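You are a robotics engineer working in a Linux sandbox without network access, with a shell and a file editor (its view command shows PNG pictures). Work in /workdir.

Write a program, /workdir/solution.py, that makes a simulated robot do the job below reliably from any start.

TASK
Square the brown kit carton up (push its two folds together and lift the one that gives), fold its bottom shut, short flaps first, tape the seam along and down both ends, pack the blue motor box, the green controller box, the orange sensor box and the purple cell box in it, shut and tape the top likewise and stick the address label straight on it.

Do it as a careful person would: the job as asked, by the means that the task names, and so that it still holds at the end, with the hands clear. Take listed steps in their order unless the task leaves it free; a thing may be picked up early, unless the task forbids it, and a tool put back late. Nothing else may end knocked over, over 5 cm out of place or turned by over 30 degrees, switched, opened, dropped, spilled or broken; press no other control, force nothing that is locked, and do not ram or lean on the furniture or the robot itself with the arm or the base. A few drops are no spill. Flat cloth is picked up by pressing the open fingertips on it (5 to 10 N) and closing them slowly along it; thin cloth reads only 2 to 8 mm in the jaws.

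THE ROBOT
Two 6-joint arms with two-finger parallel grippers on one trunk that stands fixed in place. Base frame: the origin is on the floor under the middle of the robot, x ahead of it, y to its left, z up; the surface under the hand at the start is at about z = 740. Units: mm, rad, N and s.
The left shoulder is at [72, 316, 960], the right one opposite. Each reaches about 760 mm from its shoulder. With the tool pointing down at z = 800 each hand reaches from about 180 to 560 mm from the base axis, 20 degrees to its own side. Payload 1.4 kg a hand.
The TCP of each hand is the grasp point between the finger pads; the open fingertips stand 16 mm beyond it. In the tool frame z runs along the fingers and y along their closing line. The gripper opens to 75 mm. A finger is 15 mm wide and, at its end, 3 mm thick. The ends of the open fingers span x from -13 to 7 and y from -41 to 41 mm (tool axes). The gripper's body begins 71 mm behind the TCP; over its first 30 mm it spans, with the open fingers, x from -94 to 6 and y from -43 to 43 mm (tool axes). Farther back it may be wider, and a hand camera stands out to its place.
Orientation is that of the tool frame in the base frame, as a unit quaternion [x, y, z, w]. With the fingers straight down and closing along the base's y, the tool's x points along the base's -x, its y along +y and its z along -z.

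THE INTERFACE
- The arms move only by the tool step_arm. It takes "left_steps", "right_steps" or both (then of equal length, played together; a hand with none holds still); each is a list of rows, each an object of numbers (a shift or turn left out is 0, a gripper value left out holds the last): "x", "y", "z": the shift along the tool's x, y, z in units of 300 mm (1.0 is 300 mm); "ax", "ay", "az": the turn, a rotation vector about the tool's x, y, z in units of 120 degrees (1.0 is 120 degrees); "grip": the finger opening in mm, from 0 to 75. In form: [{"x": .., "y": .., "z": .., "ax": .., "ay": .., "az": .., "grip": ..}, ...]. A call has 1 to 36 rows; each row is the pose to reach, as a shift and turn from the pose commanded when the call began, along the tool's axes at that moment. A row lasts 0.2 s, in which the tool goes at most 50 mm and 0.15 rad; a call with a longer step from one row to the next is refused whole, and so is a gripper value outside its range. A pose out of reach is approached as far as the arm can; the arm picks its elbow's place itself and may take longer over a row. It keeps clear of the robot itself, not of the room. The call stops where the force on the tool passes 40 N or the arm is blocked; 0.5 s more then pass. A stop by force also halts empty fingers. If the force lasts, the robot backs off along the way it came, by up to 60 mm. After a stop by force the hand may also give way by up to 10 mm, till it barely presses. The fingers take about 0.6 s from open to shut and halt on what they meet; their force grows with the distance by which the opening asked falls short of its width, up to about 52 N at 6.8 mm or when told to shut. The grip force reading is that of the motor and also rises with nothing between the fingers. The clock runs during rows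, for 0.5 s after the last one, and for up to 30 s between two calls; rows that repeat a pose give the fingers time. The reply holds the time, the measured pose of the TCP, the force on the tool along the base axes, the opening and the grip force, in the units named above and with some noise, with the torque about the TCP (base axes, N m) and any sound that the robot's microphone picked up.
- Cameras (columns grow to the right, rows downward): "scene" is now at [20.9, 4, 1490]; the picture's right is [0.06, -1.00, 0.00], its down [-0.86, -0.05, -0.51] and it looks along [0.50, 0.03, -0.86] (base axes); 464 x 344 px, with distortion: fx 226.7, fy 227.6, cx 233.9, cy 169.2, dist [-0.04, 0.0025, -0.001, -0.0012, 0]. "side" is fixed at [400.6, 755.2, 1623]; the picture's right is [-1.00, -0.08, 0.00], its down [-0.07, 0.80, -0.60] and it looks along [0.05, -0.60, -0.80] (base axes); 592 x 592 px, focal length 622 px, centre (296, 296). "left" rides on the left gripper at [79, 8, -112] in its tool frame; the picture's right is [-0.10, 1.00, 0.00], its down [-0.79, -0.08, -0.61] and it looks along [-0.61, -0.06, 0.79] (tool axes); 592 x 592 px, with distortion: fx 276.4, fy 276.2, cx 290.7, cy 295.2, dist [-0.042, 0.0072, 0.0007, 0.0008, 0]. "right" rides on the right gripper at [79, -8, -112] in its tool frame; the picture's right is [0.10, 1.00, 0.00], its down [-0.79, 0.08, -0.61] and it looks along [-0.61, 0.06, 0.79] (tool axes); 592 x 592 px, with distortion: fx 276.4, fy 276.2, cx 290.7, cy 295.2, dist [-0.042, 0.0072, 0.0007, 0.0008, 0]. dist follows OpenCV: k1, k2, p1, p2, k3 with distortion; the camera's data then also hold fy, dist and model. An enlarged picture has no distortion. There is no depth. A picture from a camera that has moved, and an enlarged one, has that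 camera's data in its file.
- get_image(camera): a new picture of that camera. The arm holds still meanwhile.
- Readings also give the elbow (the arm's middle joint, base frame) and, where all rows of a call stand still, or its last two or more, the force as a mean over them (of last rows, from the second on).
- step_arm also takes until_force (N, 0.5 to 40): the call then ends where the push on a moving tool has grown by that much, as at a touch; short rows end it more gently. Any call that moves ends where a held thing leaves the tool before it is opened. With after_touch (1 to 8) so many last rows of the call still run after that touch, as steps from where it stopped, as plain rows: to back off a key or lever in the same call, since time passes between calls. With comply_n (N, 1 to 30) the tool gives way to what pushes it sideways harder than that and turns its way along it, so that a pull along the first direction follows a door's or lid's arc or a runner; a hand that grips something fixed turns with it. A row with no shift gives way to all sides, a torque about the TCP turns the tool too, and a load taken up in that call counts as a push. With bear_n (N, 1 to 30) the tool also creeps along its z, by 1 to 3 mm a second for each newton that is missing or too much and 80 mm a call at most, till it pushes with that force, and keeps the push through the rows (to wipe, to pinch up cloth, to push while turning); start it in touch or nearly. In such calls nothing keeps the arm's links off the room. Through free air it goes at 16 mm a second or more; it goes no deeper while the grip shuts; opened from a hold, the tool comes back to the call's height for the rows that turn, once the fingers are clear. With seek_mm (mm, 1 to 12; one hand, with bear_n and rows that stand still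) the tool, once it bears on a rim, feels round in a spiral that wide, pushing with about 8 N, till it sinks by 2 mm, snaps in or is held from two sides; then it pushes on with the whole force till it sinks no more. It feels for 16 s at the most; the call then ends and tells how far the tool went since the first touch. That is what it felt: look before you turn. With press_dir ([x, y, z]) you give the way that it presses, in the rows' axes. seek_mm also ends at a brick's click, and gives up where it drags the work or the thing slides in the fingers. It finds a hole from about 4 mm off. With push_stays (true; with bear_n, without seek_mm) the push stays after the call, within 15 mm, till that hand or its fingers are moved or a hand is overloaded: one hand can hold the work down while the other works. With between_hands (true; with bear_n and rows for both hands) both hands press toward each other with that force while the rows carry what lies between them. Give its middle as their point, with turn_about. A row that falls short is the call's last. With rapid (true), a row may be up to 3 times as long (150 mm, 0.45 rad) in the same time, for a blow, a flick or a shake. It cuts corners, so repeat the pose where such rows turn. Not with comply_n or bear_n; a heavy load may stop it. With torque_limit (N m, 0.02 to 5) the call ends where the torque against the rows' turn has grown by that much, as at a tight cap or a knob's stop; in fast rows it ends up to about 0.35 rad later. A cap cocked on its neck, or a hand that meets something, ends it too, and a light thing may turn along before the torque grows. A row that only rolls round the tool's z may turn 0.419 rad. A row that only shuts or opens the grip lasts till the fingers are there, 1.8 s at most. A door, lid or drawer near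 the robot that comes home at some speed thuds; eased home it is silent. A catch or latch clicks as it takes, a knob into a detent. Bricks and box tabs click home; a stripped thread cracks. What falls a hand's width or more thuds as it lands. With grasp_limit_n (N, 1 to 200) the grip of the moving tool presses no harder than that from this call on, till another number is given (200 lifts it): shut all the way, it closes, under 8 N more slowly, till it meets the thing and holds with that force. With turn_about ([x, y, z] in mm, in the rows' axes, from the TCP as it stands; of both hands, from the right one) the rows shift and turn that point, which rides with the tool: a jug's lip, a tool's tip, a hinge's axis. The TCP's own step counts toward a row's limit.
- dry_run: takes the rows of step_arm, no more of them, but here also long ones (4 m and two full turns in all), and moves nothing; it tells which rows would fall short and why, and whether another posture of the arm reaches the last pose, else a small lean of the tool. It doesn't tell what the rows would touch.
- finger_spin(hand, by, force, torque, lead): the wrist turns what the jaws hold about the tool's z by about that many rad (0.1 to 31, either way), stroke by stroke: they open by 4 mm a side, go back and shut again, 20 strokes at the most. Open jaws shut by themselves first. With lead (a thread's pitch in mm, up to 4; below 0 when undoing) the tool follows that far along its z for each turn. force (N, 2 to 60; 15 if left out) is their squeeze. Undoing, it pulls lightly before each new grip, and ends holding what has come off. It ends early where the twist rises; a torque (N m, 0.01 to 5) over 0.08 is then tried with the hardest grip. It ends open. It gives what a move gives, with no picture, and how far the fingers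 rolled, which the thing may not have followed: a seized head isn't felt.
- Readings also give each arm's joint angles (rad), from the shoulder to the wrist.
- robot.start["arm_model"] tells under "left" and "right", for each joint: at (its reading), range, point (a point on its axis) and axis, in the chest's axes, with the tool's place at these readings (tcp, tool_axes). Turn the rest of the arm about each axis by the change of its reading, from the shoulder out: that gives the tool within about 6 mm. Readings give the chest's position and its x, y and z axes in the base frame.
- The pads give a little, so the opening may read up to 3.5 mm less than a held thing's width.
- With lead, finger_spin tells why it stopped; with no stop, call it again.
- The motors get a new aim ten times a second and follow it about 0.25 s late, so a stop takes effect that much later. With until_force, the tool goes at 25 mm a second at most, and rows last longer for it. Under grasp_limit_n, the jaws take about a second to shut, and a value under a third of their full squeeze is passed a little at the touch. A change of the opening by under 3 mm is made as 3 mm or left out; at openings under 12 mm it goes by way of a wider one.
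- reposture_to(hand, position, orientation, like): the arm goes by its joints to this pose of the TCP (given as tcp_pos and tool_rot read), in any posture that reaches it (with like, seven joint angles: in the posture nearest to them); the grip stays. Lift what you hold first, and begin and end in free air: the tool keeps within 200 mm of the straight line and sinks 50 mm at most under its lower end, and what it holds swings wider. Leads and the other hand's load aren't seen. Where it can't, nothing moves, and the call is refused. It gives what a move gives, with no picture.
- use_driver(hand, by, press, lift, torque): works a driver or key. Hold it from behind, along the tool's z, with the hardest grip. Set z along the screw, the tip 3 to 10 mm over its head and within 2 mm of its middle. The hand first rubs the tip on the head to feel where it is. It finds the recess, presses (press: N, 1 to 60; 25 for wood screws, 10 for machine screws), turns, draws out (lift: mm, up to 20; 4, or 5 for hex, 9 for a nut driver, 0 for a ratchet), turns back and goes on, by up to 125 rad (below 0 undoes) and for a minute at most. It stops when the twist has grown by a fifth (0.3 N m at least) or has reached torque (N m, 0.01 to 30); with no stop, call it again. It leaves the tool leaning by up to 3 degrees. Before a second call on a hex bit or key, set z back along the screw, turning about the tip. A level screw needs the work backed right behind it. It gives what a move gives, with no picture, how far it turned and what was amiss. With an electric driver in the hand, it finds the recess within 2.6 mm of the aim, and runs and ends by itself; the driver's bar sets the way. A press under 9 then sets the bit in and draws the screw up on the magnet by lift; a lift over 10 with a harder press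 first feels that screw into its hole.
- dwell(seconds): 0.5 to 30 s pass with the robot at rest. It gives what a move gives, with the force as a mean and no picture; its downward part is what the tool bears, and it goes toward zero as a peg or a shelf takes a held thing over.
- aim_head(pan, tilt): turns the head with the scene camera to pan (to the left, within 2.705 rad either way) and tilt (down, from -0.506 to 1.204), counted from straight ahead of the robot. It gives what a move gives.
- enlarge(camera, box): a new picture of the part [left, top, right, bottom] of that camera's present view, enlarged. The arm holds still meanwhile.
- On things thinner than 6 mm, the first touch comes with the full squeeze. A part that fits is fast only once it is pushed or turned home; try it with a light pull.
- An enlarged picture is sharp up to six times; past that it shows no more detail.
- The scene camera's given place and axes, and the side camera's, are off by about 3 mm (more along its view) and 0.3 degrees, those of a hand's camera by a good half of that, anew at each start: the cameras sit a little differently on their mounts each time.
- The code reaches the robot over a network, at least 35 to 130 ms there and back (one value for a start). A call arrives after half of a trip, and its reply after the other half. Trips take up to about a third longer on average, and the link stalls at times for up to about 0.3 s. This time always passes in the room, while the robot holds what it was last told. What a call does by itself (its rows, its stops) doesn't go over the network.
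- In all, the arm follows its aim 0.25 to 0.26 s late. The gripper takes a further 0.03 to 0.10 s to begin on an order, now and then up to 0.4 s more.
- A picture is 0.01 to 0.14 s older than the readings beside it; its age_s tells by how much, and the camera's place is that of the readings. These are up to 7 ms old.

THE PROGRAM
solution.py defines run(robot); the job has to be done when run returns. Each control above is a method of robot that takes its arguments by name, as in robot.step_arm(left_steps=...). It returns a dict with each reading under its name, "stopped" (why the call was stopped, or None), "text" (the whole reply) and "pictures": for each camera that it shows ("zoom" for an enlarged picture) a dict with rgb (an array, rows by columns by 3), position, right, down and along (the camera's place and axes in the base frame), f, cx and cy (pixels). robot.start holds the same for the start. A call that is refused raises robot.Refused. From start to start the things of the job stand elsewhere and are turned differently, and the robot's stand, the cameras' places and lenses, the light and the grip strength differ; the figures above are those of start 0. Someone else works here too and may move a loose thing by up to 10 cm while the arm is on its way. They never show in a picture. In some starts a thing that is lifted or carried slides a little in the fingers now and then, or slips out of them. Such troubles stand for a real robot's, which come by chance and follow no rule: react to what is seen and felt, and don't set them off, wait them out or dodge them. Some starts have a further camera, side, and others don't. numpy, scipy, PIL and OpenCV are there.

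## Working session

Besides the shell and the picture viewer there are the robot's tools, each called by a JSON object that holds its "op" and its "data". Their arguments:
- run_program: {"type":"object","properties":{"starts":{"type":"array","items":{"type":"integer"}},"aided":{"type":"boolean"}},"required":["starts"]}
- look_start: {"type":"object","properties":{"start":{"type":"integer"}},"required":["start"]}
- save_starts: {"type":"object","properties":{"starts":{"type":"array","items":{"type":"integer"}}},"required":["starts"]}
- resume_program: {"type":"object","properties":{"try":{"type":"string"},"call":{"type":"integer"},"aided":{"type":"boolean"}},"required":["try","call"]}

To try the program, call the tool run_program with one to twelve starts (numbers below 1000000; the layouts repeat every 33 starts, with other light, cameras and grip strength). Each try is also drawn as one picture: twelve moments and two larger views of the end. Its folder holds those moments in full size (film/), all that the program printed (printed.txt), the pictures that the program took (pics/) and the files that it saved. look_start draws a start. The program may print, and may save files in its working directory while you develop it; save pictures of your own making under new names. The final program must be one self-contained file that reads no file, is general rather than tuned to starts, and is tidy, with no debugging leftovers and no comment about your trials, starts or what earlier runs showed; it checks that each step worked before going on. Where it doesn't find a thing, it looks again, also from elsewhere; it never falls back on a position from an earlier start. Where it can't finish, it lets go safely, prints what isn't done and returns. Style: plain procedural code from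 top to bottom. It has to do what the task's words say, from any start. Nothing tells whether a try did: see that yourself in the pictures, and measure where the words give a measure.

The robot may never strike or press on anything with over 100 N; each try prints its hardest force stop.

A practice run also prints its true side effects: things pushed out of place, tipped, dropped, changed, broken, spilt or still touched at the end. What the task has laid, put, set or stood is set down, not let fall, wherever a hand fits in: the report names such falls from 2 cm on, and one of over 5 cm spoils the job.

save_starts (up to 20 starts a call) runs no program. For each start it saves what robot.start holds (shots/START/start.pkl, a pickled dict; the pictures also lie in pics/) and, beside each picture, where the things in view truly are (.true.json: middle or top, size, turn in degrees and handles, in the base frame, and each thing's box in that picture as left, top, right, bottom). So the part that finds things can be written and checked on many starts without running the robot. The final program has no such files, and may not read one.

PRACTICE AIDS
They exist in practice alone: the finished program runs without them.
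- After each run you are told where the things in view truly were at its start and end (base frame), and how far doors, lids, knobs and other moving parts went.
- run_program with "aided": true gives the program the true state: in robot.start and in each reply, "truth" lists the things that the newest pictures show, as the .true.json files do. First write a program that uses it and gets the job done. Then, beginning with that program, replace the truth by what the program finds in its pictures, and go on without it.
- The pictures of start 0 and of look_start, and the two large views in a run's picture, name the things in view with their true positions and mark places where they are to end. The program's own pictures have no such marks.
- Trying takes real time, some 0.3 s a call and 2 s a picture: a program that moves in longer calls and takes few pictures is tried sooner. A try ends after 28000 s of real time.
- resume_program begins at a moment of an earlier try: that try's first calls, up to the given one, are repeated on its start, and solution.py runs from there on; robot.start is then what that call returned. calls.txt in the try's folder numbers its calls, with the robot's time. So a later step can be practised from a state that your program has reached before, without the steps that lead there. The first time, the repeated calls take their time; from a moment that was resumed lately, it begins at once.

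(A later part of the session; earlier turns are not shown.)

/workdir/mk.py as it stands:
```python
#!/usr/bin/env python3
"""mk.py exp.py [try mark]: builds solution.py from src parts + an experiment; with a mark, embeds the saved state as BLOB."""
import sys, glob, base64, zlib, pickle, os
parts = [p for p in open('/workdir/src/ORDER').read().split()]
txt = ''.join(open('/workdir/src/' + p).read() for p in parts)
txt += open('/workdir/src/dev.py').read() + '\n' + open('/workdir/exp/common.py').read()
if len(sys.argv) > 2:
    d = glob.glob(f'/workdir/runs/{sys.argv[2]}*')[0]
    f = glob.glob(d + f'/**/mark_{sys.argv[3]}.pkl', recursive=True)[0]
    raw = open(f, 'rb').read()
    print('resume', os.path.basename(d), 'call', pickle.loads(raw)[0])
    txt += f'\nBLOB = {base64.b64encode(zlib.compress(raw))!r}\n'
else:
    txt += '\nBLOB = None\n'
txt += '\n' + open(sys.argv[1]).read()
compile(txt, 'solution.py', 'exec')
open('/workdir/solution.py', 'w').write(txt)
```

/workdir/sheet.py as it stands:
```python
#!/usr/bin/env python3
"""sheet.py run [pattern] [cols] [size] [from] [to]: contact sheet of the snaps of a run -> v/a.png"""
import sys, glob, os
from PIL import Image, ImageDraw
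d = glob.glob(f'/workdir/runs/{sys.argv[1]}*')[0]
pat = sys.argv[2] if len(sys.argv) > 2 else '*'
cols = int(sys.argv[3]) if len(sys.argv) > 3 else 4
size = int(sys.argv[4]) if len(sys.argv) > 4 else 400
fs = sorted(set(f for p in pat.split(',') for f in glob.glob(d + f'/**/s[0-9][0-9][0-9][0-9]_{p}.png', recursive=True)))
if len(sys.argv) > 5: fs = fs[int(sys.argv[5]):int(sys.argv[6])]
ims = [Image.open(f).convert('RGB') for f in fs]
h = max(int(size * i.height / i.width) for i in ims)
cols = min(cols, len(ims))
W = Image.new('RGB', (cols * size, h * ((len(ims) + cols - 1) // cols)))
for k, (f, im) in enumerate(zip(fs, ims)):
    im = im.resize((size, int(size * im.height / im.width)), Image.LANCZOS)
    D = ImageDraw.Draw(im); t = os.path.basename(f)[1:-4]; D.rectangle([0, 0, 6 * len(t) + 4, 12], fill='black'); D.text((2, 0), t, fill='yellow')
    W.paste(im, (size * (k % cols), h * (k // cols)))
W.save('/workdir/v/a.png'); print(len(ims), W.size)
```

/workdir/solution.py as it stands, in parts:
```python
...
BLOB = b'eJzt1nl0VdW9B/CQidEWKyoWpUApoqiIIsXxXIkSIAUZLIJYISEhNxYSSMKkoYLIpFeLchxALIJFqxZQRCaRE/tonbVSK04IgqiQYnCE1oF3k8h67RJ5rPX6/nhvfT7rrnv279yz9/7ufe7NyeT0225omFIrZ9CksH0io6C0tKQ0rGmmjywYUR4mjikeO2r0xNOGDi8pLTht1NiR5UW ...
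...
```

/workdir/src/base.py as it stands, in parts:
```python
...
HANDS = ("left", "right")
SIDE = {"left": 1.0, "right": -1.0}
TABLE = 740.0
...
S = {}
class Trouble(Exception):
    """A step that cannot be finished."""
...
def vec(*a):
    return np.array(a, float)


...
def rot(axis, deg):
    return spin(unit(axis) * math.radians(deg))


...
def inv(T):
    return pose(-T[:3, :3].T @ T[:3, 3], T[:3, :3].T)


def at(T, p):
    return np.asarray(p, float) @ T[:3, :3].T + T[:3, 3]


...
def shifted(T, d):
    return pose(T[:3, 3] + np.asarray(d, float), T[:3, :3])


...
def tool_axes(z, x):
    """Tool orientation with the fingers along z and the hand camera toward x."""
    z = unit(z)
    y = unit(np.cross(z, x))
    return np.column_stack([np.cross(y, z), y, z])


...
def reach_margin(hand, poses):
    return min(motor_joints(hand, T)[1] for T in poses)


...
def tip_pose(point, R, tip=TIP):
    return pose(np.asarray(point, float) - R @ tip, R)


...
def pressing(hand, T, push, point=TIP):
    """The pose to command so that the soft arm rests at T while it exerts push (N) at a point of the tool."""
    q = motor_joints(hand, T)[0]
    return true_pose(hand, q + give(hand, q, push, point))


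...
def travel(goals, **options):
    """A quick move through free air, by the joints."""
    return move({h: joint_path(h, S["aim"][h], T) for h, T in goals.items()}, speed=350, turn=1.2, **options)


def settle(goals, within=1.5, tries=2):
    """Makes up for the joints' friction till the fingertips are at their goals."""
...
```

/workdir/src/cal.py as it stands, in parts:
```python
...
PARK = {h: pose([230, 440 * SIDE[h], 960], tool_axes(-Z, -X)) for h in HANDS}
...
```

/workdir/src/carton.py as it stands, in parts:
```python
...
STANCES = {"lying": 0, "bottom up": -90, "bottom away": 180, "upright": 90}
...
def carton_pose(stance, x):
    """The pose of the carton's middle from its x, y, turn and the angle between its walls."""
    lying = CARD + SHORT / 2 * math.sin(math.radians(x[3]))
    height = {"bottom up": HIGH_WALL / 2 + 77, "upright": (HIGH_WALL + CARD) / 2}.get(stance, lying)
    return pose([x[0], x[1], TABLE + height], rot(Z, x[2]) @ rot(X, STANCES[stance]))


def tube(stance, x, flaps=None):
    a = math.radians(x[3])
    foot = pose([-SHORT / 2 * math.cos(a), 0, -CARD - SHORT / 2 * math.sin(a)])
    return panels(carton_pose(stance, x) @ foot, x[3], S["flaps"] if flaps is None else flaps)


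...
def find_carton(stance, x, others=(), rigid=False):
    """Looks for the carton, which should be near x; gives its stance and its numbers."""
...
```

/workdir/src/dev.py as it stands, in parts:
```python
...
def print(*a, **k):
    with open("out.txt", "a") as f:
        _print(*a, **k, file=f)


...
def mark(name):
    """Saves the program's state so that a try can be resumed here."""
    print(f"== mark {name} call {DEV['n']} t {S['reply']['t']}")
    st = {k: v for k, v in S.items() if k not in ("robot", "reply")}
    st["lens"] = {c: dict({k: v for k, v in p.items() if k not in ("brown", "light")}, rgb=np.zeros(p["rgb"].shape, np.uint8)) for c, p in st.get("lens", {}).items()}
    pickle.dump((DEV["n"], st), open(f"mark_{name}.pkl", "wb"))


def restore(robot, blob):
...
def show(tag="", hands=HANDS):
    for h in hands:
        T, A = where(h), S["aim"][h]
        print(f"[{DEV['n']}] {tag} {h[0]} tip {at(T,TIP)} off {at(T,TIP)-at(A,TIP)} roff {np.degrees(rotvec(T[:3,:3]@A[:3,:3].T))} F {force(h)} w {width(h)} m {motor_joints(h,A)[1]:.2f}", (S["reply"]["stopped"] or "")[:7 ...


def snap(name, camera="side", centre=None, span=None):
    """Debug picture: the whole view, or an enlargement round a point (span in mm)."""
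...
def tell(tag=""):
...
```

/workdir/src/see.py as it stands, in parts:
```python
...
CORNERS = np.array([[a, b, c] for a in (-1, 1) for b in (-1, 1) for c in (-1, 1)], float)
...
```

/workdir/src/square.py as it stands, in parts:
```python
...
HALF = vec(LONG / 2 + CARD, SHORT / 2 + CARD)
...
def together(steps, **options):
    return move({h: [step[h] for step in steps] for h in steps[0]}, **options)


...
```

```bash
cd /workdir; cat src/square.py src/turn.py src/dev.py exp/common.py exp/r6.py exp/turn_dbg.py
```

```text
# ---------------------------------------------------------------- squaring the carton up

EDGE = vec(6, 0, 16)
HALF = vec(LONG / 2 + CARD, SHORT / 2 + CARD)


def heading(yaw):
    u = rot(Z, yaw) @ X
    return u, np.cross(Z, u)


def together(steps, **options):
    return move({h: [step[h] for step in steps] for h in steps[0]}, **options)


def leaning(u, inward):
    """Fingers down, leaning along u and closing along it, with the camera toward the robot."""
    return tool_axes(math.tan(math.radians(inward)) * u - Z, np.cross(u, Z))


def wall_pose(point, inward, dip, slant):
    """Both fingertips on a wall at a point: slant off the wall's plane, and in it dip below the way ahead."""
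    ahead = np.cross(Z, inward) * -np.sign(inward[1])
    d = math.cos(math.radians(dip)) * ahead - math.sin(math.radians(dip)) * Z
    return tip_pose(point, tool_axes(math.cos(math.radians(slant)) * d + math.sin(math.radians(slant)) * inward, inward), EDGE)


def drag_flat(T, goal):
    """Draws the flat carton over the table with two fingertips on it."""
    points = {"left": vec(-70, -30, 8), "right": vec(110, -30, 12)}

    def on(T, h):
        return tip_pose(at(T, points[h]), leaning(T[:3, 0], 10 * SIDE[h]))

    way = {h: on(goal, h)[:3, 3] - on(T, h)[:3, 3] for h in HANDS}
    travel({h: shifted(on(T, h), 80 * Z) for h in HANDS}, grips={h: 0 for h in HANDS})
    move({h: [shifted(on(T, h), 15 * Z), shifted(on(T, h), -3 * Z), pressing(h, on(T, h), -6 * Z)]
          + [pressing(h, on(blend(T, goal, t), h), -6 * Z + 3 * unit(way[h])) for t in (0.05, 0.5, 1)] for h in HANDS}, speed=100)
    move({h: [where(h), shifted(where(h), 80 * Z)] for h in HANDS})


def lift_fold(T, height):
    """Pushes the two folds together, lifts the right one and takes it over past the square, so that the carton stays up."""
    o, u = T[:3, 3], T[:3, 0]
    L, R = tip_pose(o - 118 * u, leaning(u, 35)), tip_pose(o + 268 * u + height * Z, leaning(u, -35))
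    travel({"left": shifted(L, 90 * Z), "right": shifted(R, 90 * Z)}, grips={h: 0 for h in HANDS})
    move({"left": [shifted(L, 15 * Z), shifted(L, -5 * Z)], "right": [shifted(R, 15 * Z), R]}, speed=90)
    settle({"right": R}, 0.8)
    lag = (S["aim"]["right"][:3, 3] - R[:3, 3]) * Z
    L = tip_pose(at(where("left"), TIP), L[:3, :3])
    move({"left": pressing("left", L, -20 * Z), "right": pressing("right", shifted(R, lag - 14 * u), -3 * u)}, speed=70)
    fold, stop = at(where("right"), TIP), at(L, TIP)
    show('touch'); print('fold',(fold-o)@T[:3,:3],'stop',(stop-o)@T[:3,:3])

    def arc(angle, push):
        point = fold - SHORT * u + SHORT * (rot(np.cross(u, Z), angle) @ u) - min(5, angle / 2.4) * Z
        return pressing("right", tip_pose(point, R[:3, :3]), push if np.ndim(push) else push * unit(stop - point))

    def both(angle, push):
        return {"left": pressing("left", L, push / 2 * u - (12 + push / 3) * Z), "right": arc(angle, push)}

    for steps in (((0, 30), (4.5, 32)), ((8, 28), (13, 18), (25, 11)), ((45, 7), (70, 6), (92, 5))):
        if together([both(*step) for step in steps], speed=90):
            return
        show(f'arc{steps[-1]}')
        if (at(where("right"), TIP) - at(S["aim"]["right"], TIP)) @ u < steps[-1][1] * 0.9:
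            return
    fold = at(where("right"), TIP) + SHORT * (u - Z) + 2.6 * u + 5 * Z
    move({"left": pressing("left", L, 3 * u - 10 * Z), "right": [arc(98, -4.5 * u - 4 * Z), arc(98, -3 * u - 14 * Z)]}, speed=70)
    L = where("left")
    move({"left": [L, shifted(L, 30 * Z - 20 * u), shifted(L, 150 * Z - 150 * u)]}, speed=150)
    move({"right": [arc(angle, -2 * u - 12 * Z) for angle in (110, 122, 133)]}, speed=70)
    show('over',['right'])
    call("dwell", seconds=6)
    move({"right": [arc(133, 0 * Z)] + [shifted(arc(angle, 0 * Z), 6 * Z) for angle in (120, 105, 90)]}, speed=80)


def hands_up(height=70):
    """Takes both hands off what they touch, up and outward."""
    move({h: [where(h), shifted(where(h), height * Z + 0.3 * height * SIDE[h] * Y)] for h in HANDS}, speed=150)


def push_lying(x, goal_y):
    """Pushes the lying carton sideways by the foot of a wall."""
    u, w = heading(x[2])
    hand = "left" if goal_y < x[1] else "right"
    foot = vec(x[0], x[1], TABLE + 12) - SHORT / 2 * math.cos(math.radians(x[3])) * u

    def beside(middle, u, gap):
        return wall_pose(middle - SIDE[hand] * (HALF[0] + gap) * u, SIDE[hand] * u, 90, 42)

    end = vec(x[0], goal_y, foot[2])
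    travel({hand: shifted(beside(foot, u, 45), 170 * Z)}, grips={hand: 70})
    move({hand: [shifted(beside(foot, u, 45), 45 * Z), beside(foot, u, 12), beside(foot, u, -5), beside(end, -Y, -6),
                 beside(end, -Y, 20), shifted(beside(end, -Y, 50), 170 * Z)]}, speed=120)


# ---------------------------------------------------------------- turning the carton over

HEEL = vec(-10, 0, 16)


def squeeze_pose(point, inward, dip):
    """Both fingertips on an end wall, their line dip off the upright; the fingers stay nearly level, as they slide otherwise."""
    slant = max(math.radians(64), math.acos(min(1.0, 0.22 / math.sin(math.radians(np.clip(dip, 5, 90))))))
    ahead = np.cross(Z, inward) * -np.sign(inward[1])
    d = math.cos(math.radians(dip)) * ahead - math.sin(math.radians(dip)) * Z
    return tip_pose(point, tool_axes(math.cos(slant) * d + math.sin(slant) * inward, -inward), HEEL)


def carry(stance, x, to, goal, spot, opening, squeeze=9.0):
    """Takes the carton between the hands, at a spot of its end walls, and sets it down at goal in another stance."""
    first, last = STANCES[stance], STANCES[to]
    edge = vec(0, -(HIGH_WALL + CARD) / 2 if "upright" in (stance, to) else HIGH_WALL / 2 + 77, -HALF[1])
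    pivot = carton_pose(to, [*goal, -90, 90]) @ np.r_[edge, 1]

    def hold(hand, dip, t, way, gap=0.0, push=0.0, up=0.0):
        R = rot(Z, x[2] + (-90 - x[2]) * way) @ rot(X, first + (last - first) * t)
        middle = vec(*pivot[:2], TABLE + up) - R @ edge
        middle[:2] += (1 - way) * (x[:2] - middle[:2]) if t < 0.6 else 0
        inward = SIDE[hand] * R[:, 0]
        shear = spot[1] / math.tan(math.radians(x[3])) if push == 0 and t == 0 else 0
        point = middle + R @ vec(shear, *spot) - (HALF[0] + gap) * inward
        return pressing(hand, squeeze_pose(point, inward, dip), push * inward + 0.03 * up * Z, HEEL)

    def dips(hand, t):
        tried = range(90, 115, 3) if (first < last and t == 0) or (first > last and t == 1) else range(12, 49, 3)
        good = [d for d in tried if reach_margin(hand, [hold(hand, d, t, t, 25, 0, 30), hold(hand, d, t, t, 18), hold(hand, d, t, t, 0, squeeze, 25)]) > 0.05]
        if not good:
            raise Trouble("the carton is out of the hands' reach")
        return good[-1] if tried[0] == 90 else good[0]

    ends = {h: (dips(h, 0), dips(h, 1)) for h in HANDS}
    sweep = min(abs(last - first), *(abs(b - a) for a, b in ends.values()))
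    sense = np.sign(first - last)
    start = {h: (a + b - sense * sweep) / 2 if sense else max(a, b) for h, (a, b) in ends.items()}
    part = sweep / 90 if sense else 1
    print('dips',ends,sweep,start)

    def both(t, way, **how):
        return {h: hold(h, start[h] + sense * min(90 * t, sweep), t, way, **how) for h in HANDS}

    travel(both(0, 0, gap=28, up=70), grips={h: opening for h in HANDS})
    together([both(0, 0, gap=25, up=4), both(0, 0, gap=18)], speed=120)
    settle(both(0, 0, gap=18), 2.5)
    together([both(0, 0), both(0, 0, push=squeeze), both(0, 0, push=squeeze, up=25)], speed=70); show('lifted')
    together([both(k * part / 6, min(1, k / 3), push=squeeze, up=25) for k in range(1, 7)], speed=120); show('turned'); snap('tu'); tell()
    together([both(part, 1, push=squeeze), both(1, 1, push=squeeze / 2, up=-4)], speed=60); show('down'); snap('do'); tell()
    together([both(1, 1), both(1, 1, gap=25, up=30)], speed=100)
    travel({h: shifted(PARK[h], 100 * X) for h in HANDS})


# ---------------------------------------------------------------- development only
import pickle, os, json, copy, time
np.set_printoptions(precision=1, suppress=True, linewidth=170)
_call = call
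_print = print


def print(*a, **k):
    with open("out.txt", "a") as f:
        _print(*a, **k, file=f)


DEV = {"n": 0, "t0": time.time()}


def call(name, **args):
    r = _call(name, **args)
    DEV["n"] += 1
    DEV["truth"] = r.get("truth", DEV.get("truth"))
    with open("log.txt", "a") as f:
        a = {k: (len(v) if k.endswith("steps") else v) for k, v in args.items()}
        keep = [l for l in r["text"].split("\n") if not l.startswith(("chest", "head", "left_elbow", "right_elbow"))]
        f.write(f"#{DEV['n']} {name} {a} real {time.time()-DEV['t0']:.1f} stopped={r.get('stopped')} | " + " | ".join(keep) + "\n")
    return r


_move = move


def move(*a, **k):
    out = _move(*a, **k)
    with open("rec.jsonl", "a") as f:
        r = S["reply"]
        f.write(json.dumps({"n": DEV["n"], "t": r["t"], "stop": out, "truth": r.get("truth"), **{h: {"aim": S["aim"][h].tolist(), "T": where(h).tolist(), "F": r[h + "_wrist_force"], "M": r[h + "_torque"], "w": width(h)} for h in HANDS}}) + "\n")
    return out


def mark(name):
    """Saves the program's state so that a try can be resumed here."""
    print(f"== mark {name} call {DEV['n']} t {S['reply']['t']}")
    st = {k: v for k, v in S.items() if k not in ("robot", "reply")}
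    st["lens"] = {c: dict({k: v for k, v in p.items() if k not in ("brown", "light")}, rgb=np.zeros(p["rgb"].shape, np.uint8)) for c, p in st.get("lens", {}).items()}
    pickle.dump((DEV["n"], st), open(f"mark_{name}.pkl", "wb"))


def restore(robot, blob):
    import base64, zlib
    n, st = pickle.loads(zlib.decompress(base64.b64decode(blob)))
    S.update(st)
    S.setdefault("load", {})
    S["robot"] = robot
    S["reply"] = robot.start
    DEV["n"] = n


def show(tag="", hands=HANDS):
    for h in hands:
        T, A = where(h), S["aim"][h]
        print(f"[{DEV['n']}] {tag} {h[0]} tip {at(T,TIP)} off {at(T,TIP)-at(A,TIP)} roff {np.degrees(rotvec(T[:3,:3]@A[:3,:3].T))} F {force(h)} w {width(h)} m {motor_joints(h,A)[1]:.2f}", (S["reply"]["stopped"] or "")[:70])


def snap(name, camera="side", centre=None, span=None):
    """Debug picture: the whole view, or an enlargement round a point (span in mm)."""
    from PIL import Image
    if centre is None:
        r = call("get_image", camera=camera)
        p = r["pictures"][camera]
    else:
        c = S.setdefault("devcams", {}).get(camera)
        if c is None or camera in HANDS:
            c = call("get_image", camera=camera)["pictures"][camera]
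            c = S["devcams"][camera] = dict({k: v for k, v in c.items() if k != "rgb"}, shape=c["rgb"].shape)
        d = np.asarray(centre, float) - c["position"]
        z = d @ c["along"]
        u, v, half = c["cx"] + c["f"] * (d @ c["right"]) / z, c["cy"] + c["f"] * (d @ c["down"]) / z, c["f"] * span / z / 2
        H, W = c["shape"][:2]
        hv = half * H / W
        r = call("enlarge", camera=camera, box=[int(max(0, u - half)), int(max(0, v - hv)), int(min(W, u + half)), int(min(H, v + hv))])
        p = r["pictures"]["zoom"]
    Image.fromarray(np.asarray(p["rgb"], np.uint8)).save(f"s{DEV['n']:04d}_{name}.png")
    return p


def truth(name=None):
    T = {t["name"].replace("brown kit ", ""): t for t in DEV.get("truth") or []}
    return T if name is None else T.get(name)


def tell(tag=""):
    T = truth()
    out = []
    for n, t in T.items():
        if "now" in t:
            if abs(t["now"]) > 0.95: out.append(f"{''.join(w[0] for w in n.split()[1:])}={t['now']:.1f}")
    c = T.get("carton")
    print(f"[{DEV['n']}] {tag} carton", c and (c["centre"], c["yaw"], c["tilt"]), " ".join(sorted(out)))


def note(name, thing):
    pickle.dump((thing, {k: v for k, v in S.items() if k != "robot"}, DEV.get("truth")), open(f"n{DEV['n']:04d}_{name}.pkl", "wb"))


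def start_no():
    return int(os.getcwd().split("start")[-1].split("_")[0])


def true_carton():
    """(stance, numbers, flaps) from the truth of the panels in view."""
    from scipy.optimize import least_squares
    T = truth(); obs = {}; flaps = dict(S.get("flaps", {})); ang = None
    for n, t in T.items():
        w = n.split()
        if n == "carton": obs["front"] = t["centre"]
        elif w[0] == "carton" and w[-1] == "wall": obs[w[1]] = t["centre"]; ang = t["now"] if w[1] != "back" else 180 - t["now"]
        elif w[0] == "carton" and w[-1] == "flap":
            k = (w[1], -1 if w[2] == "bottom" else 1); obs[k] = t["centre"]; flaps[k] = t["now"]
    if len(obs) < 3: return None
    c = np.mean(list(obs.values()), 0); best = None
    for st in STANCES:
        for yaw in (-90, 90):
            def f(x):
                B = tube(st, x, flaps)
                return np.concatenate([B[k][0][:3, 3] - v for k, v in obs.items()] + [[0 if ang is None else 3 * (x[3] - ang)]])
            r = least_squares(f, [c[0], c[1], yaw, ang or 90], max_nfev=12)
            if best is None or r.cost < best[0]: best = (r.cost, st, r.x, yaw)
    return best[1], best[2], flaps, math.sqrt(2 * best[0] / len(obs))


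def report(stance, x, share):
    t = true_carton() if DEV.get("truth") else None
    print(f"[{DEV['n']}] SEEN {stance} {x} share {share:.2f}", f"TRUE {t[0]} {t[1]} rms {t[3]:.1f} err {x - t[1]}" if t else "")
def lean(u, w, inward, forward):
    z = math.tan(math.radians(inward))*u + math.tan(math.radians(forward))*w - Z
    return tool_axes(z, -w)
def frame():
    t=truth('carton'); a=math.radians(t['yaw']); u=vec(math.cos(a),math.sin(a),0)
    return vec(*t['centre'][:2],TABLE),u,np.cross(Z,u)
def ang():
    t=truth('carton right wall') or truth('carton left wall')
    return t['now'] if t else 180-truth('carton back wall')['now']
def tipsnap(name,h,half=50,cy=262):
    from PIL import Image
    r=call('enlarge',camera=h,box=[290-half,cy-half,290+half,cy+half])
    Image.fromarray(np.asarray(r['pictures']['zoom']['rgb'],np.uint8)).save(f"s{DEV['n']:04d}_{name}{h[0]}.png")
def axes():
    T=S['carton']; return T[:3,3],T[:3,0],T[:3,1]
def peek(name,span=520,cam='side'):
    o,u,w=axes(); snap(name,cam,o+40*u+60*Z,span); tell(name)
def state(tag=''):
    call('enlarge',camera='side',box=[100,100,500,500]) if False else None
    tell(tag)
def look_from(hand,eye,target,tiltdeg=25):
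    best=None
    for roll in range(0,360,10):
        R=tool_axes(target-eye,rot(Z,roll)@X+0.3*Z*math.sin(math.radians(roll)))@rot(Y,tiltdeg); T=pose(eye-R@vec(79,0,-112),R)
        m=min(motor_joints(hand,T)[1],0.4); low=at(T,[[0,41,16],[0,-41,16],[-94,0,-90]])[:,2].min()
        sc=m+min(low-830,0)*0.01
        if best is None or sc>best[0]: best=(sc,T)
    return best
def savepic(name,p):
    from PIL import Image
    Image.fromarray(np.asarray(p['rgb'],np.uint8)).save(f"s{DEV['n']:04d}_{name}.png"); pickle.dump(p,open(f"p{DEV['n']:04d}_{name}.pkl",'wb'))
OFF=vec(4.5,4.5,0)
def gun_truth():
    g=truth('red tape gun'); return pose(vec(*g['centre'])+OFF,rot(Z,g['yaw']))@pose([141.5,-50.5,0])
def grasp(b,x=-200,flip=False):
    b=math.radians(b); return pose([x,33.5,-4],tool_axes(vec(math.sin(b),0,-math.cos(b)),X if flip else -X))
def gun_at(p,s,psi):
    a=math.radians(psi); x=-(math.cos(a)*Z+math.sin(a)*s); z=np.cross(Z,s); return pose(p,np.column_stack([x,np.cross(z,x),z]))
def gunlines():
    def box(c,h):
        pts=CORNERS*h+c; return [pts[[i,j]] for i in range(8) for j in range(i) if np.abs(CORNERS[i]-CORNERS[j]).sum()==2]
    def cyl(c,r,h):
        a=np.linspace(0,2*np.pi,40); return [np.column_stack([c[0]+r*np.cos(a),c[1]+r*np.sin(a),np.full(40,z)]) for z in (-h,h)]
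    return box(vec(-234.5,33.5,0),vec(64.5,10,16.5))+cyl((0,0),12,25)+cyl((-107,58.5),54.5,25)+[np.array([[-12,26,-25],[-12,26,25.]])]
def overlay(name,p,lines):
    im=cv2.resize(np.ascontiguousarray(p['rgb'],np.uint8),None,fx=1.5,fy=1.5,interpolation=cv2.INTER_CUBIC)
    for l in lines: cv2.polylines(im,[np.int32((project(p,p['C'],l)*1.5+0.25)*8)],False,(0,255,0),1,cv2.LINE_AA,3)
    cv2.imwrite(f"s{DEV['n']:04d}_{name}.png",im[...,::-1]); pickle.dump(p,open(f"p{DEV['n']:04d}_{name}.pkl",'wb'))
def gunpic(name,G,cam='scene',pts=None):
    p=picture(cam,at(G,CORNERS*(175,85,30)+(-143,50,0)) if pts is None else pts); overlay(name,p,[at(G,l) for l in gunlines()]); return p
def grip(h,g,hold=0,**o): return move({},grips={h:g},hold=hold,**o)
def gun_now(): return where('right')@inv(S['g2'])
def gun_aim(G,F=0*Z): return pressing('right',G@S['g2'],F,inv(S['g2'])[:3,3])
def gshow(tag,o,s):
    G=gun_now(); A=S['aim']['right']@inv(S['g2']); B=np.column_stack([s,np.cross(Z,s),Z])
    psi=lambda G: math.degrees(math.atan2(-G[:3,0]@s,-G[2,0]))
    t=truth('red tape gun')
    print(f"[{DEV['n']}] {tag} roller {(G[:3,3]-o)@B} psi {psi(G):.1f} roll {math.degrees(math.asin(G[2,2])):.1f} aim-at {(A[:3,3]-G[:3,3])@B} F {force('right')@B} w {width('right')}",S['reply']['stopped'] or '',[l for l in S['reply']['text'].split('\n') if 'sound' in l or 'hear' in l])
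def views(name,c,span=260,cams=('side','scene')):
    for cam in cams: snap(name+cam[:2],cam,c,span)
EDGE=vec(6,0,16)
def side_pose(h,O,u,w,half,a,gam=45):
    n=SIDE[h]*u; a=math.radians(a); g=math.radians(gam); d=math.cos(a)*w-math.sin(a)*Z
    return tip_pose(O-half*n,tool_axes(math.cos(g)*d+math.sin(g)*n,n),EDGE),n
def go(seq,**k): return move({h:[p[h] for p in seq] for h in seq[0]},**k)
def slide(O,u,half,O2,u2):
    def P(O,u,out=0,f=0):
        return {h:pressing(h,tip_pose(O-SIDE[h]*(half+out)*u,lean(u,np.cross(Z,u),35*SIDE[h],0)),f*SIDE[h]*u) for h in HANDS}
    travel(P(O+130*Z,u,50),grips={h:0 for h in HANDS})
    go([P(O,u,25),P(O,u,0,3)],speed=120); snap('s1'); tell(); show('s1')
    go([P(O2+3*Z,u2,0,3)],speed=120); snap('s2'); tell(); show('s2')
    go([P(O2,u2,25),P(O2+130*Z,u2,50)],speed=150)
def quarter(O,u,half,O2,u2,top,dz=34,dw=0,f=7,opening=50,gam=35):
    def raw(h,t,a0,lift=True,out=0):
        c=O+(O2-O)*t; uu=unit(u+(u2-u)*t); ww=np.cross(Z,uu)
        if lift: c[2]=top
        return side_pose(h,c+rot(-uu,90*t)@(dz*Z+dw*ww),uu,ww,half+out,a0+90*t,gam)
    def margin(h,a0): return min(motor_joints(h,pressing(h,T,f*n,EDGE))[1] for T,n in [raw(h,t,a0,l) for t in (0,1) for l in (0,1)]+[raw(h,0.5,a0)])
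    A0={h:max(range(10,45,2),key=lambda a:margin(h,a)) for h in HANDS}; print(A0,{h:margin(h,A0[h]) for h in HANDS})
    def P(t,lift=False,out=0,f=0,up=0,da=0):
        r={}
        for h in HANDS:
            T,n=raw(h,t,A0[h]+da,lift,out); r[h]=shifted(pressing(h,T,f*n+0.5*lift*Z,EDGE),up*Z)
        return r
    travel(P(0,out=60,up=50,da=5),grips={h:opening for h in HANDS})
    go([P(0,out=45),P(0,out=15)],speed=120); settle(P(0,out=15)); show('beside')
    go([P(0),P(0,f=f)],speed=70); show('squeezed'); snap('sq'); tell()
    go([P(0,True,f=f)],speed=120); show('lifted'); snap('li'); tell()
    go([P(t,True,f=f) for t in np.linspace(0,1,7)[1:]],speed=120); show('turned'); snap('tu'); tell()
    go([P(1,f=f)],speed=60); show('down')
    go([P(1),P(1,out=20,da=-5),P(1,out=50,up=60,da=-25)],speed=100); snap('fr'); tell(); print(truth('carton'))
def hull_points(opening):
    o=opening/2; pts=[]
    for z,x0,t in ((16,-10,3),(0,-22,6),(-17,-40,12),(-32,-60,20),(-43,-96,27),(-66,-96,27)):
        for x in np.linspace(x0,6,1+math.ceil((6-x0)/18)): pts+=[(x,sg*(o+d),z) for sg in (-1,1) for d in (0,t)]
    pts+=[(x,y,z) for x in (-94,-69,-44,-19,6) for y in (-43,0,43) for z in (-66,-82)]
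    pts+=[(-44+29*math.cos(a),29*math.sin(a),z) for a in np.arange(8)*math.pi/4 for z in (-105,-135,-165,-195)]
    pts+=[(x,0,-118) for x in (0,20,40,60)]+[(x,y,z) for x,z in ((62,-118),(79,-100),(96,-118),(79,-135)) for y in (-21,21)]
    return np.array(pts,float)
def quarter2(O,u,half,O2,u2,top,dz=42,dw=0,f=8,opening=40,gam=45,gam2=45,pics=True,A0=None):
    def raw(h,t,a0,lift=True,out=0):
        c=O+(O2-O)*t; uu=unit(u+(u2-u)*t); ww=np.cross(Z,uu)
        if lift: c[2]=top
        return side_pose(h,c+rot(-uu,90*t)@(dz*Z+dw*ww),uu,ww,half+out,a0+90*t,gam+(gam2-gam)*t)
    def margin(h,a0): return min(motor_joints(h,pressing(h,T,f*n,EDGE))[1] for T,n in [raw(h,t,a0,l) for t in (0,1) for l in (0,1)]+[raw(h,0.5,a0)])
    A0=A0 or {h:max(range(10,45,2),key=lambda a:margin(h,a)) for h in HANDS}; print(A0,{h:round(margin(h,A0[h]),2) for h in HANDS})
    def P(t,lift=False,out=0,f=0,up=0,da=0):
        r={}
        for h in HANDS:
            T,n=raw(h,t,A0[h]+da,lift,out); r[h]=shifted(pressing(h,T,f*n+0.7*lift*Z,EDGE),up*Z)
        return r
    def look(n):
        if pics: snap(n); tell()
    travel(P(0,out=50,up=60,da=8),grips={h:opening for h in HANDS})
    go([P(0,out=35),P(0,out=12)],speed=120); settle(P(0,out=12)); show('beside')
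    go([P(0),P(0,f=f)],speed=70); show('squeezed'); look('sq')
    go([P(0,True,f=f)],speed=80); show('lifted'); look('li')
    for ts in (np.split(np.linspace(0,1,7)[1:],3) if pics else [np.linspace(0,1,7)[1:]]):
        go([P(t,True,f=f) for t in ts],speed=120); show('turned'); look('tu')
    go([P(1,f=f)],speed=60); show('down'); look('do')
    go([P(1),P(1,out=20,da=-5),P(1,out=50,up=60,da=-25)],speed=100); snap('fr'); tell(); print(truth('carton'))
def run(robot):
    restore(robot,BLOB); S['flaps']={}
    x=vec(455.2,45.7,-89.4,78.6)
    carry('lying',x,'bottom up',vec(440,0),(-5,40),40)
    st,x=find_carton('bottom up',vec(440,0,-90,90),['lying']); tell(); snap('end')
    S['x']=x; mark('stand')


# ---------------------------------------------------------------- turning the carton over

HEEL = vec(-10, 0, 16)


def squeeze_pose(point, inward, dip):
    """Both fingertips on an end wall, their line dip off the upright; the fingers stay nearly level, as they slide otherwise."""
    slant = max(math.radians(64), math.acos(min(1.0, 0.22 / math.sin(math.radians(np.clip(dip, 5, 90))))))
    ahead = np.cross(Z, inward) * -np.sign(inward[1])
    d = math.cos(math.radians(dip)) * ahead - math.sin(math.radians(dip)) * Z
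    return tip_pose(point, tool_axes(math.cos(slant) * d + math.sin(slant) * inward, -inward), HEEL)


def carry(stance, x, to, goal, spot, opening, squeeze=9.0):
    """Takes the carton between the hands, at a spot of its end walls, and sets it down at goal in another stance."""
    first, last = STANCES[stance], STANCES[to]
    edge = vec(0, -(HIGH_WALL + CARD) / 2 if "upright" in (stance, to) else HIGH_WALL / 2 + 77, -HALF[1])
    pivot = carton_pose(to, [*goal, -90, 90]) @ np.r_[edge, 1]

    def hold(hand, dip, t, way, gap=0.0, push=0.0, up=0.0):
        R = rot(Z, x[2] + (-90 - x[2]) * way) @ rot(X, first + (last - first) * t)
        middle = vec(*pivot[:2], TABLE + up) - R @ edge
        middle[:2] += (1 - way) * (x[:2] - middle[:2]) if t < 0.6 else 0
        inward = SIDE[hand] * R[:, 0]
        shear = spot[1] / math.tan(math.radians(x[3])) if push == 0 and t == 0 else 0
        point = middle + R @ vec(shear, *spot) - (HALF[0] + gap) * inward
        return pressing(hand, squeeze_pose(point, inward, dip), push * inward + 0.03 * up * Z, HEEL)

    def dips(hand, t):
        tried = range(90, 115, 3) if (first < last and t == 0) or (first > last and t == 1) else range(12, 49, 3)
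        good = [d for d in tried if reach_margin(hand, [hold(hand, d, t, t, 25, 0, 30), hold(hand, d, t, t, 18), hold(hand, d, t, t, 0, squeeze, 25)]) > 0.05]
        if not good:
            raise Trouble("the carton is out of the hands' reach")
        return good[-1] if tried[0] == 90 else good[0]

    ends = {h: (dips(h, 0), dips(h, 1)) for h in HANDS}
    sweep = min(abs(last - first), *(abs(b - a) for a, b in ends.values()))
    sense = np.sign(first - last)
    start = {h: (a + b - sense * sweep) / 2 if sense else max(a, b) for h, (a, b) in ends.items()}
    part = sweep / 90 if sense else 1
    print('dips',ends,sweep,start)

    def both(t, way, **how):
        return {h: hold(h, start[h] + sense * min(90 * t, sweep), t, way, **how) for h in HANDS}

    travel(both(0, 0, gap=28, up=70), grips={h: opening for h in HANDS})
    together([both(0, 0, gap=25, up=4), both(0, 0, gap=18)], speed=120)
    settle(both(0, 0, gap=18), 2.5)
    together([both(0, 0), both(0, 0, push=squeeze), both(0, 0, push=squeeze, up=25)], speed=70); show('lifted')
    mark('lifted')
    for k in range(1,9):
        together([both(k * part / 8, min(1, k / 4), push=squeeze, up=35)], speed=120); snap('tu'); fingers(k*sweep/8)
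        if k in (4,6): tipsnap('tip','left',110); tipsnap('tip','right',110)
    return
    together([both(part, 1, push=squeeze), both(1, 1, push=squeeze / 2, up=-4)], speed=60); show('down'); snap('do'); tell()
    together([both(1, 1), both(1, 1, gap=25, up=30)], speed=100)
    travel({h: shifted(PARK[h], 100 * X) for h in HANDS})

def fingers(tag):
    T=truth(); c=T['carton']; out=[]
    ce=(vec(*T['carton left wall']['centre'])+vec(*T['carton right wall']['centre']))/2+vec(3,2,0) if 'carton left wall' in T and 'carton right wall' in T else None
    R=rot(Y,c['tilt'])
    for h in HANDS:
        W=where(h); o=width(h)/2+1.5
        out.append((np.round((at(W,[[-10,o,16],[-10,-o,16]])-ce)@R).tolist() if ce is not None else None,'zdown %.2f'%-W[2,2],'y.n %.1f'%math.degrees(W[1,1]),force(h).round(0).tolist()))
    print(round(tag),'tilt',c['tilt'],'yaw',c['yaw'],'ang',ang(),ce,*out)
def run(robot):
    restore(robot,BLOB); S['flaps']={}
    x=vec(455.2,45.7,-89.4,78.6)
    carry('lying',x,'bottom up',vec(440,0),(-15,30),60)
```

```bash
cd /workdir; cat runs/047_start45/out.txt; ./sheet.py 047 '*' 4 400; ls runs/047_start45
```

```text
dips {'left': (21, 114), 'right': (21, 105)} 84 {'left': np.float64(25.5), 'right': np.float64(21.0)}
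[93] lifted l tip [444.1 158.8 872. ] off [19.  24.3 -9.5] roff [2.3 0.9 7.2] F [-0.3  6.4 -3.2] w 60.0 m 0.31 
[93] lifted r tip [446.3 -66.5 873.1] off [ 20.5 -26.3 -14.2] roff [-1.6  2.6 -7.4] F [-0.1 -6.7 -3.7] w 59.8 m 0.15 
== mark lifted call 93 t 116.1
10 tilt 9 yaw -91.0 ang 90.4 [407.5  36.  881. ] ([[-1.0, 111.0, 58.0], [-28.0, 111.0, 1.0]], 'zdown 0.21', 'y.n 0.0', [2.0, 7.0, -2.0]) ([[-30.0, -109.0, 2.0], [-7.0, -109.0, 60.0]], 'zdown 0.20', 'y.n -0.1', [2.0, -6.0, -4.0])
21 tilt 20 yaw -89.0 ang 89.4 [365.  25. 899.] ([[-3.0, 111.0, 55.0], [-30.0, 111.0, -1.0]], 'zdown 0.21', 'y.n 0.0', [0.0, 5.0, -4.0]) ([[-28.0, -110.0, 2.0], [-5.0, -110.0, 61.0]], 'zdown 0.20', 'y.n -0.4', [0.0, -5.0, -1.0])
32 tilt 30 yaw -90.0 ang 90.1 [337.   12.5 912. ] ([[-2.0, 110.0, 56.0], [-30.0, 110.0, -1.0]], 'zdown 0.21', 'y.n -0.1', [2.0, 6.0, -1.0]) ([[-28.0, -110.0, 0.0], [-5.0, -110.0, 58.0]], 'zdown 0.21', 'y.n -0.5', [0.0, -4.0, -2.0])
42 tilt 25 yaw -90.0 ang 90.0 [334.5   2.  912. ] ([[-3.0, 110.0, 58.0], [-44.0, 111.0, 10.0]], 'zdown 0.21', 'y.n -0.5', [-3.0, 5.0, -1.0]) ([[-44.0, -111.0, 9.0], [-5.0, -110.0, 58.0]], 'zdown 0.21', 'y.n -0.6', [-3.0, -4.0, -2.0])
52 tilt 32 yaw -90.0 ang 89.1 [362.    0.5 913.5] ([[-3.0, 110.0, 59.0], [-48.0, 110.0, 14.0]], 'zdown 0.21', 'y.n -0.4', [-4.0, 3.0, -0.0]) ([[-45.0, -112.0, 11.0], [-4.0, -111.0, 59.0]], 'zdown 0.21', 'y.n -0.5', [-2.0, -2.0, -1.0])
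63 tilt 32 yaw -89.0 ang 88.6 [393.5   1.  905.5] ([[-4.0, 110.0, 57.0], [-56.0, 110.0, 22.0]], 'zdown 0.22', 'y.n -0.7', [-4.0, 3.0, -0.0]) ([[-52.0, -112.0, 21.0], [-3.0, -111.0, 60.0]], 'zdown 0.21', 'y.n -0.3', [-3.0, -2.0, -1.0])
74 tilt 34 yaw -89.0 ang 88.1 [422.5   1.5 891.5] ([[-1.0, 109.0, 58.0], [-58.0, 110.0, 31.0]], 'zdown 0.22', 'y.n -0.4', [-5.0, 5.0, -0.0]) ([[-58.0, -111.0, 30.0], [-4.0, -111.0, 61.0]], 'zdown 0.21', 'y.n -0.5', [2.0, -8.0, -1.0])
84 tilt 39 yaw -89.0 ang 87.5 [447.    2.5 878. ] ([[0.0, 109.0, 57.0], [-59.0, 109.0, 36.0]], 'zdown 0.20', 'y.n -0.4', [-5.0, 4.0, 0.0]) ([[-61.0, -111.0, 35.0], [-4.0, -111.0, 61.0]], 'zdown 0.21', 'y.n -0.2', [-7.0, -5.0, 1.0])
12 (1600, 1200)
calls.txt
film
film.png
log.txt
mark_lifted.pkl
out.txt
pics
printed.txt
rec.jsonl
s0095_tu.png
s0097_tu.png
s0099_tu.png
s0101_tu.png
s0102_tipl.png
s0103_tipr.png
s0105_tu.png
s0107_tu.png
s0108_tipl.png
s0109_tipr.png
s0111_tu.png
s0113_tu.png
solution.py
```

View /workdir/v/a.png

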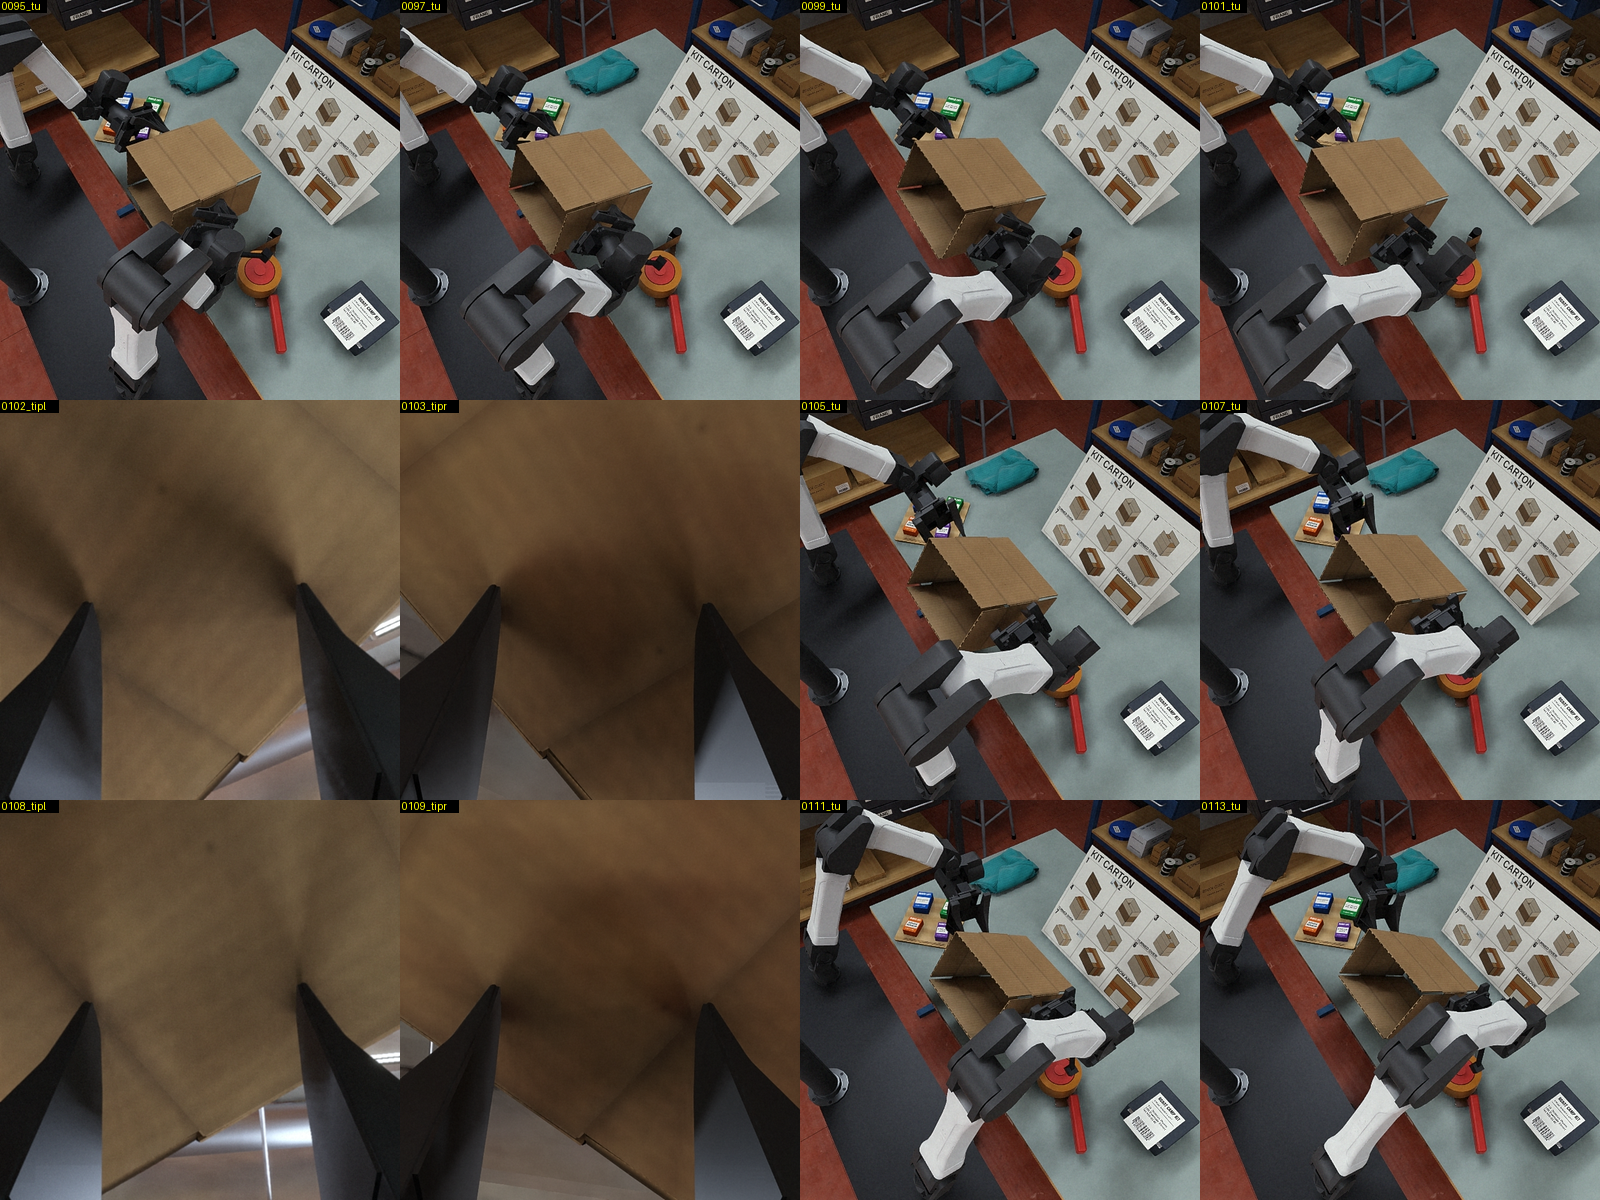

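```bash
cd /workdir; cat > src/turn.py <<'EOF'


# ---------------------------------------------------------------- turning the carton over

HEEL = vec(-10, 0, 16)


def squeeze_pose(point, inward, dip):
    """Both fingertips on an end wall, their line dip off the upright; the fingers stay nearly level, as they slide otherwise."""
    slant = max(math.radians(64), math.acos(min(1.0, 0.22 / math.sin(math.radians(np.clip(dip, 5, 90))))))
    ahead = np.cross(Z, inward) * -np.sign(inward[1])
    d = math.cos(math.radians(dip)) * ahead - math.sin(math.radians(dip)) * Z
    return tip_pose(point, tool_axes(math.cos(slant) * d + math.sin(slant) * inward, -inward), HEEL)


def carry(stance, x, to, goal, spot, opening, squeeze=14.0):
    """Takes the carton between the hands, at a spot of its end walls, and sets it down at goal in another stance."""
    first = STANCES[stance]
    angle = (STANCES[to] - first + 180) % 360 - 180
    corners = np.vstack([at(inv(carton_pose(stance, [0, 0, 0, 90])) @ T, CORNERS * half) for T, half in tube(stance, [0, 0, 0, 90]).values()])

    def hold(hand, dip, t, gap=0.0, push=0.0, up=0.0):
        R = rot(Z, x[2] + (-90 - x[2]) * t) @ rot(X, first + angle * t)
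        middle = vec(*(x[:2] + t * (goal - x[:2])), TABLE + up - (corners @ R[2]).min())
        inward = SIDE[hand] * R[:, 0]
        shear = spot[1] / math.tan(math.radians(x[3])) if push == 0 and t == 0 else 0
        point = middle + R @ vec(shear, *spot) - (HALF[0] + gap) * inward
        return pressing(hand, squeeze_pose(point, inward, dip), push * inward + 0.03 * up * Z, HEEL)

    def dips(hand, t):
        tried = range(90, 115, 3) if (angle > 0 and t == 0) or (angle < 0 and t == 1) else range(12, 49, 3)
        good = [d for d in tried if reach_margin(hand, [hold(hand, d, t, 25, 0, 30), hold(hand, d, t, 18), hold(hand, d, t, 0, squeeze, 25)]) > 0.05]
        if not good:
            raise Trouble("the carton is out of the hands' reach")
        return good[-1] if tried[0] == 90 else good[0]

    ends = {h: (dips(h, 0), dips(h, 1)) for h in HANDS}
    sweep = -np.sign(angle) * min(abs(angle), *(abs(b - a) for a, b in ends.values()))
    start = {h: (a + b - sweep) / 2 if angle else max(a, b) for h, (a, b) in ends.items()}
    print('dips',ends,sweep,start)

    def both(t, **how):
        return {h: hold(h, start[h] + sweep * t, t, **how) for h in HANDS}

    travel(both(0, gap=28, up=70), grips={h: opening for h in HANDS})
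    together([both(0, gap=25, up=4), both(0, gap=18)], speed=120)
    settle(both(0, gap=18), 2.5)
    together([both(0), both(0, push=squeeze), both(0, push=squeeze, up=25)], speed=70); show('lifted'); snap('li'); tell()
    for ts in np.split(np.linspace(0,1,7)[1:],3):
        together([both(t, push=squeeze, up=25) for t in ts], speed=120); show('turned'); snap('tu'); tell()
    together([both(1, push=squeeze * 0.7, up=-6)], speed=60); show('down'); snap('do'); tell()
    together([both(1), both(1, gap=25, up=30)], speed=100)
    travel({h: shifted(PARK[h], 100 * X) for h in HANDS})
EOF
cat > exp/r6.py <<'EOF'
def run(robot):
    restore(robot,BLOB); S['flaps']={}
    x=vec(455.2,45.7,-89.4,78.6)
    carry('lying',x,'bottom up',vec(440,0),(-32,10),40)
    st,x=find_carton('bottom up',vec(440,0,-90,90),['lying']); tell(); snap('end')
    S['x']=x; mark('stand')
EOF
./mk.py exp/r6.py 030 lying
```

```text
resume 030_start45 call 88
```

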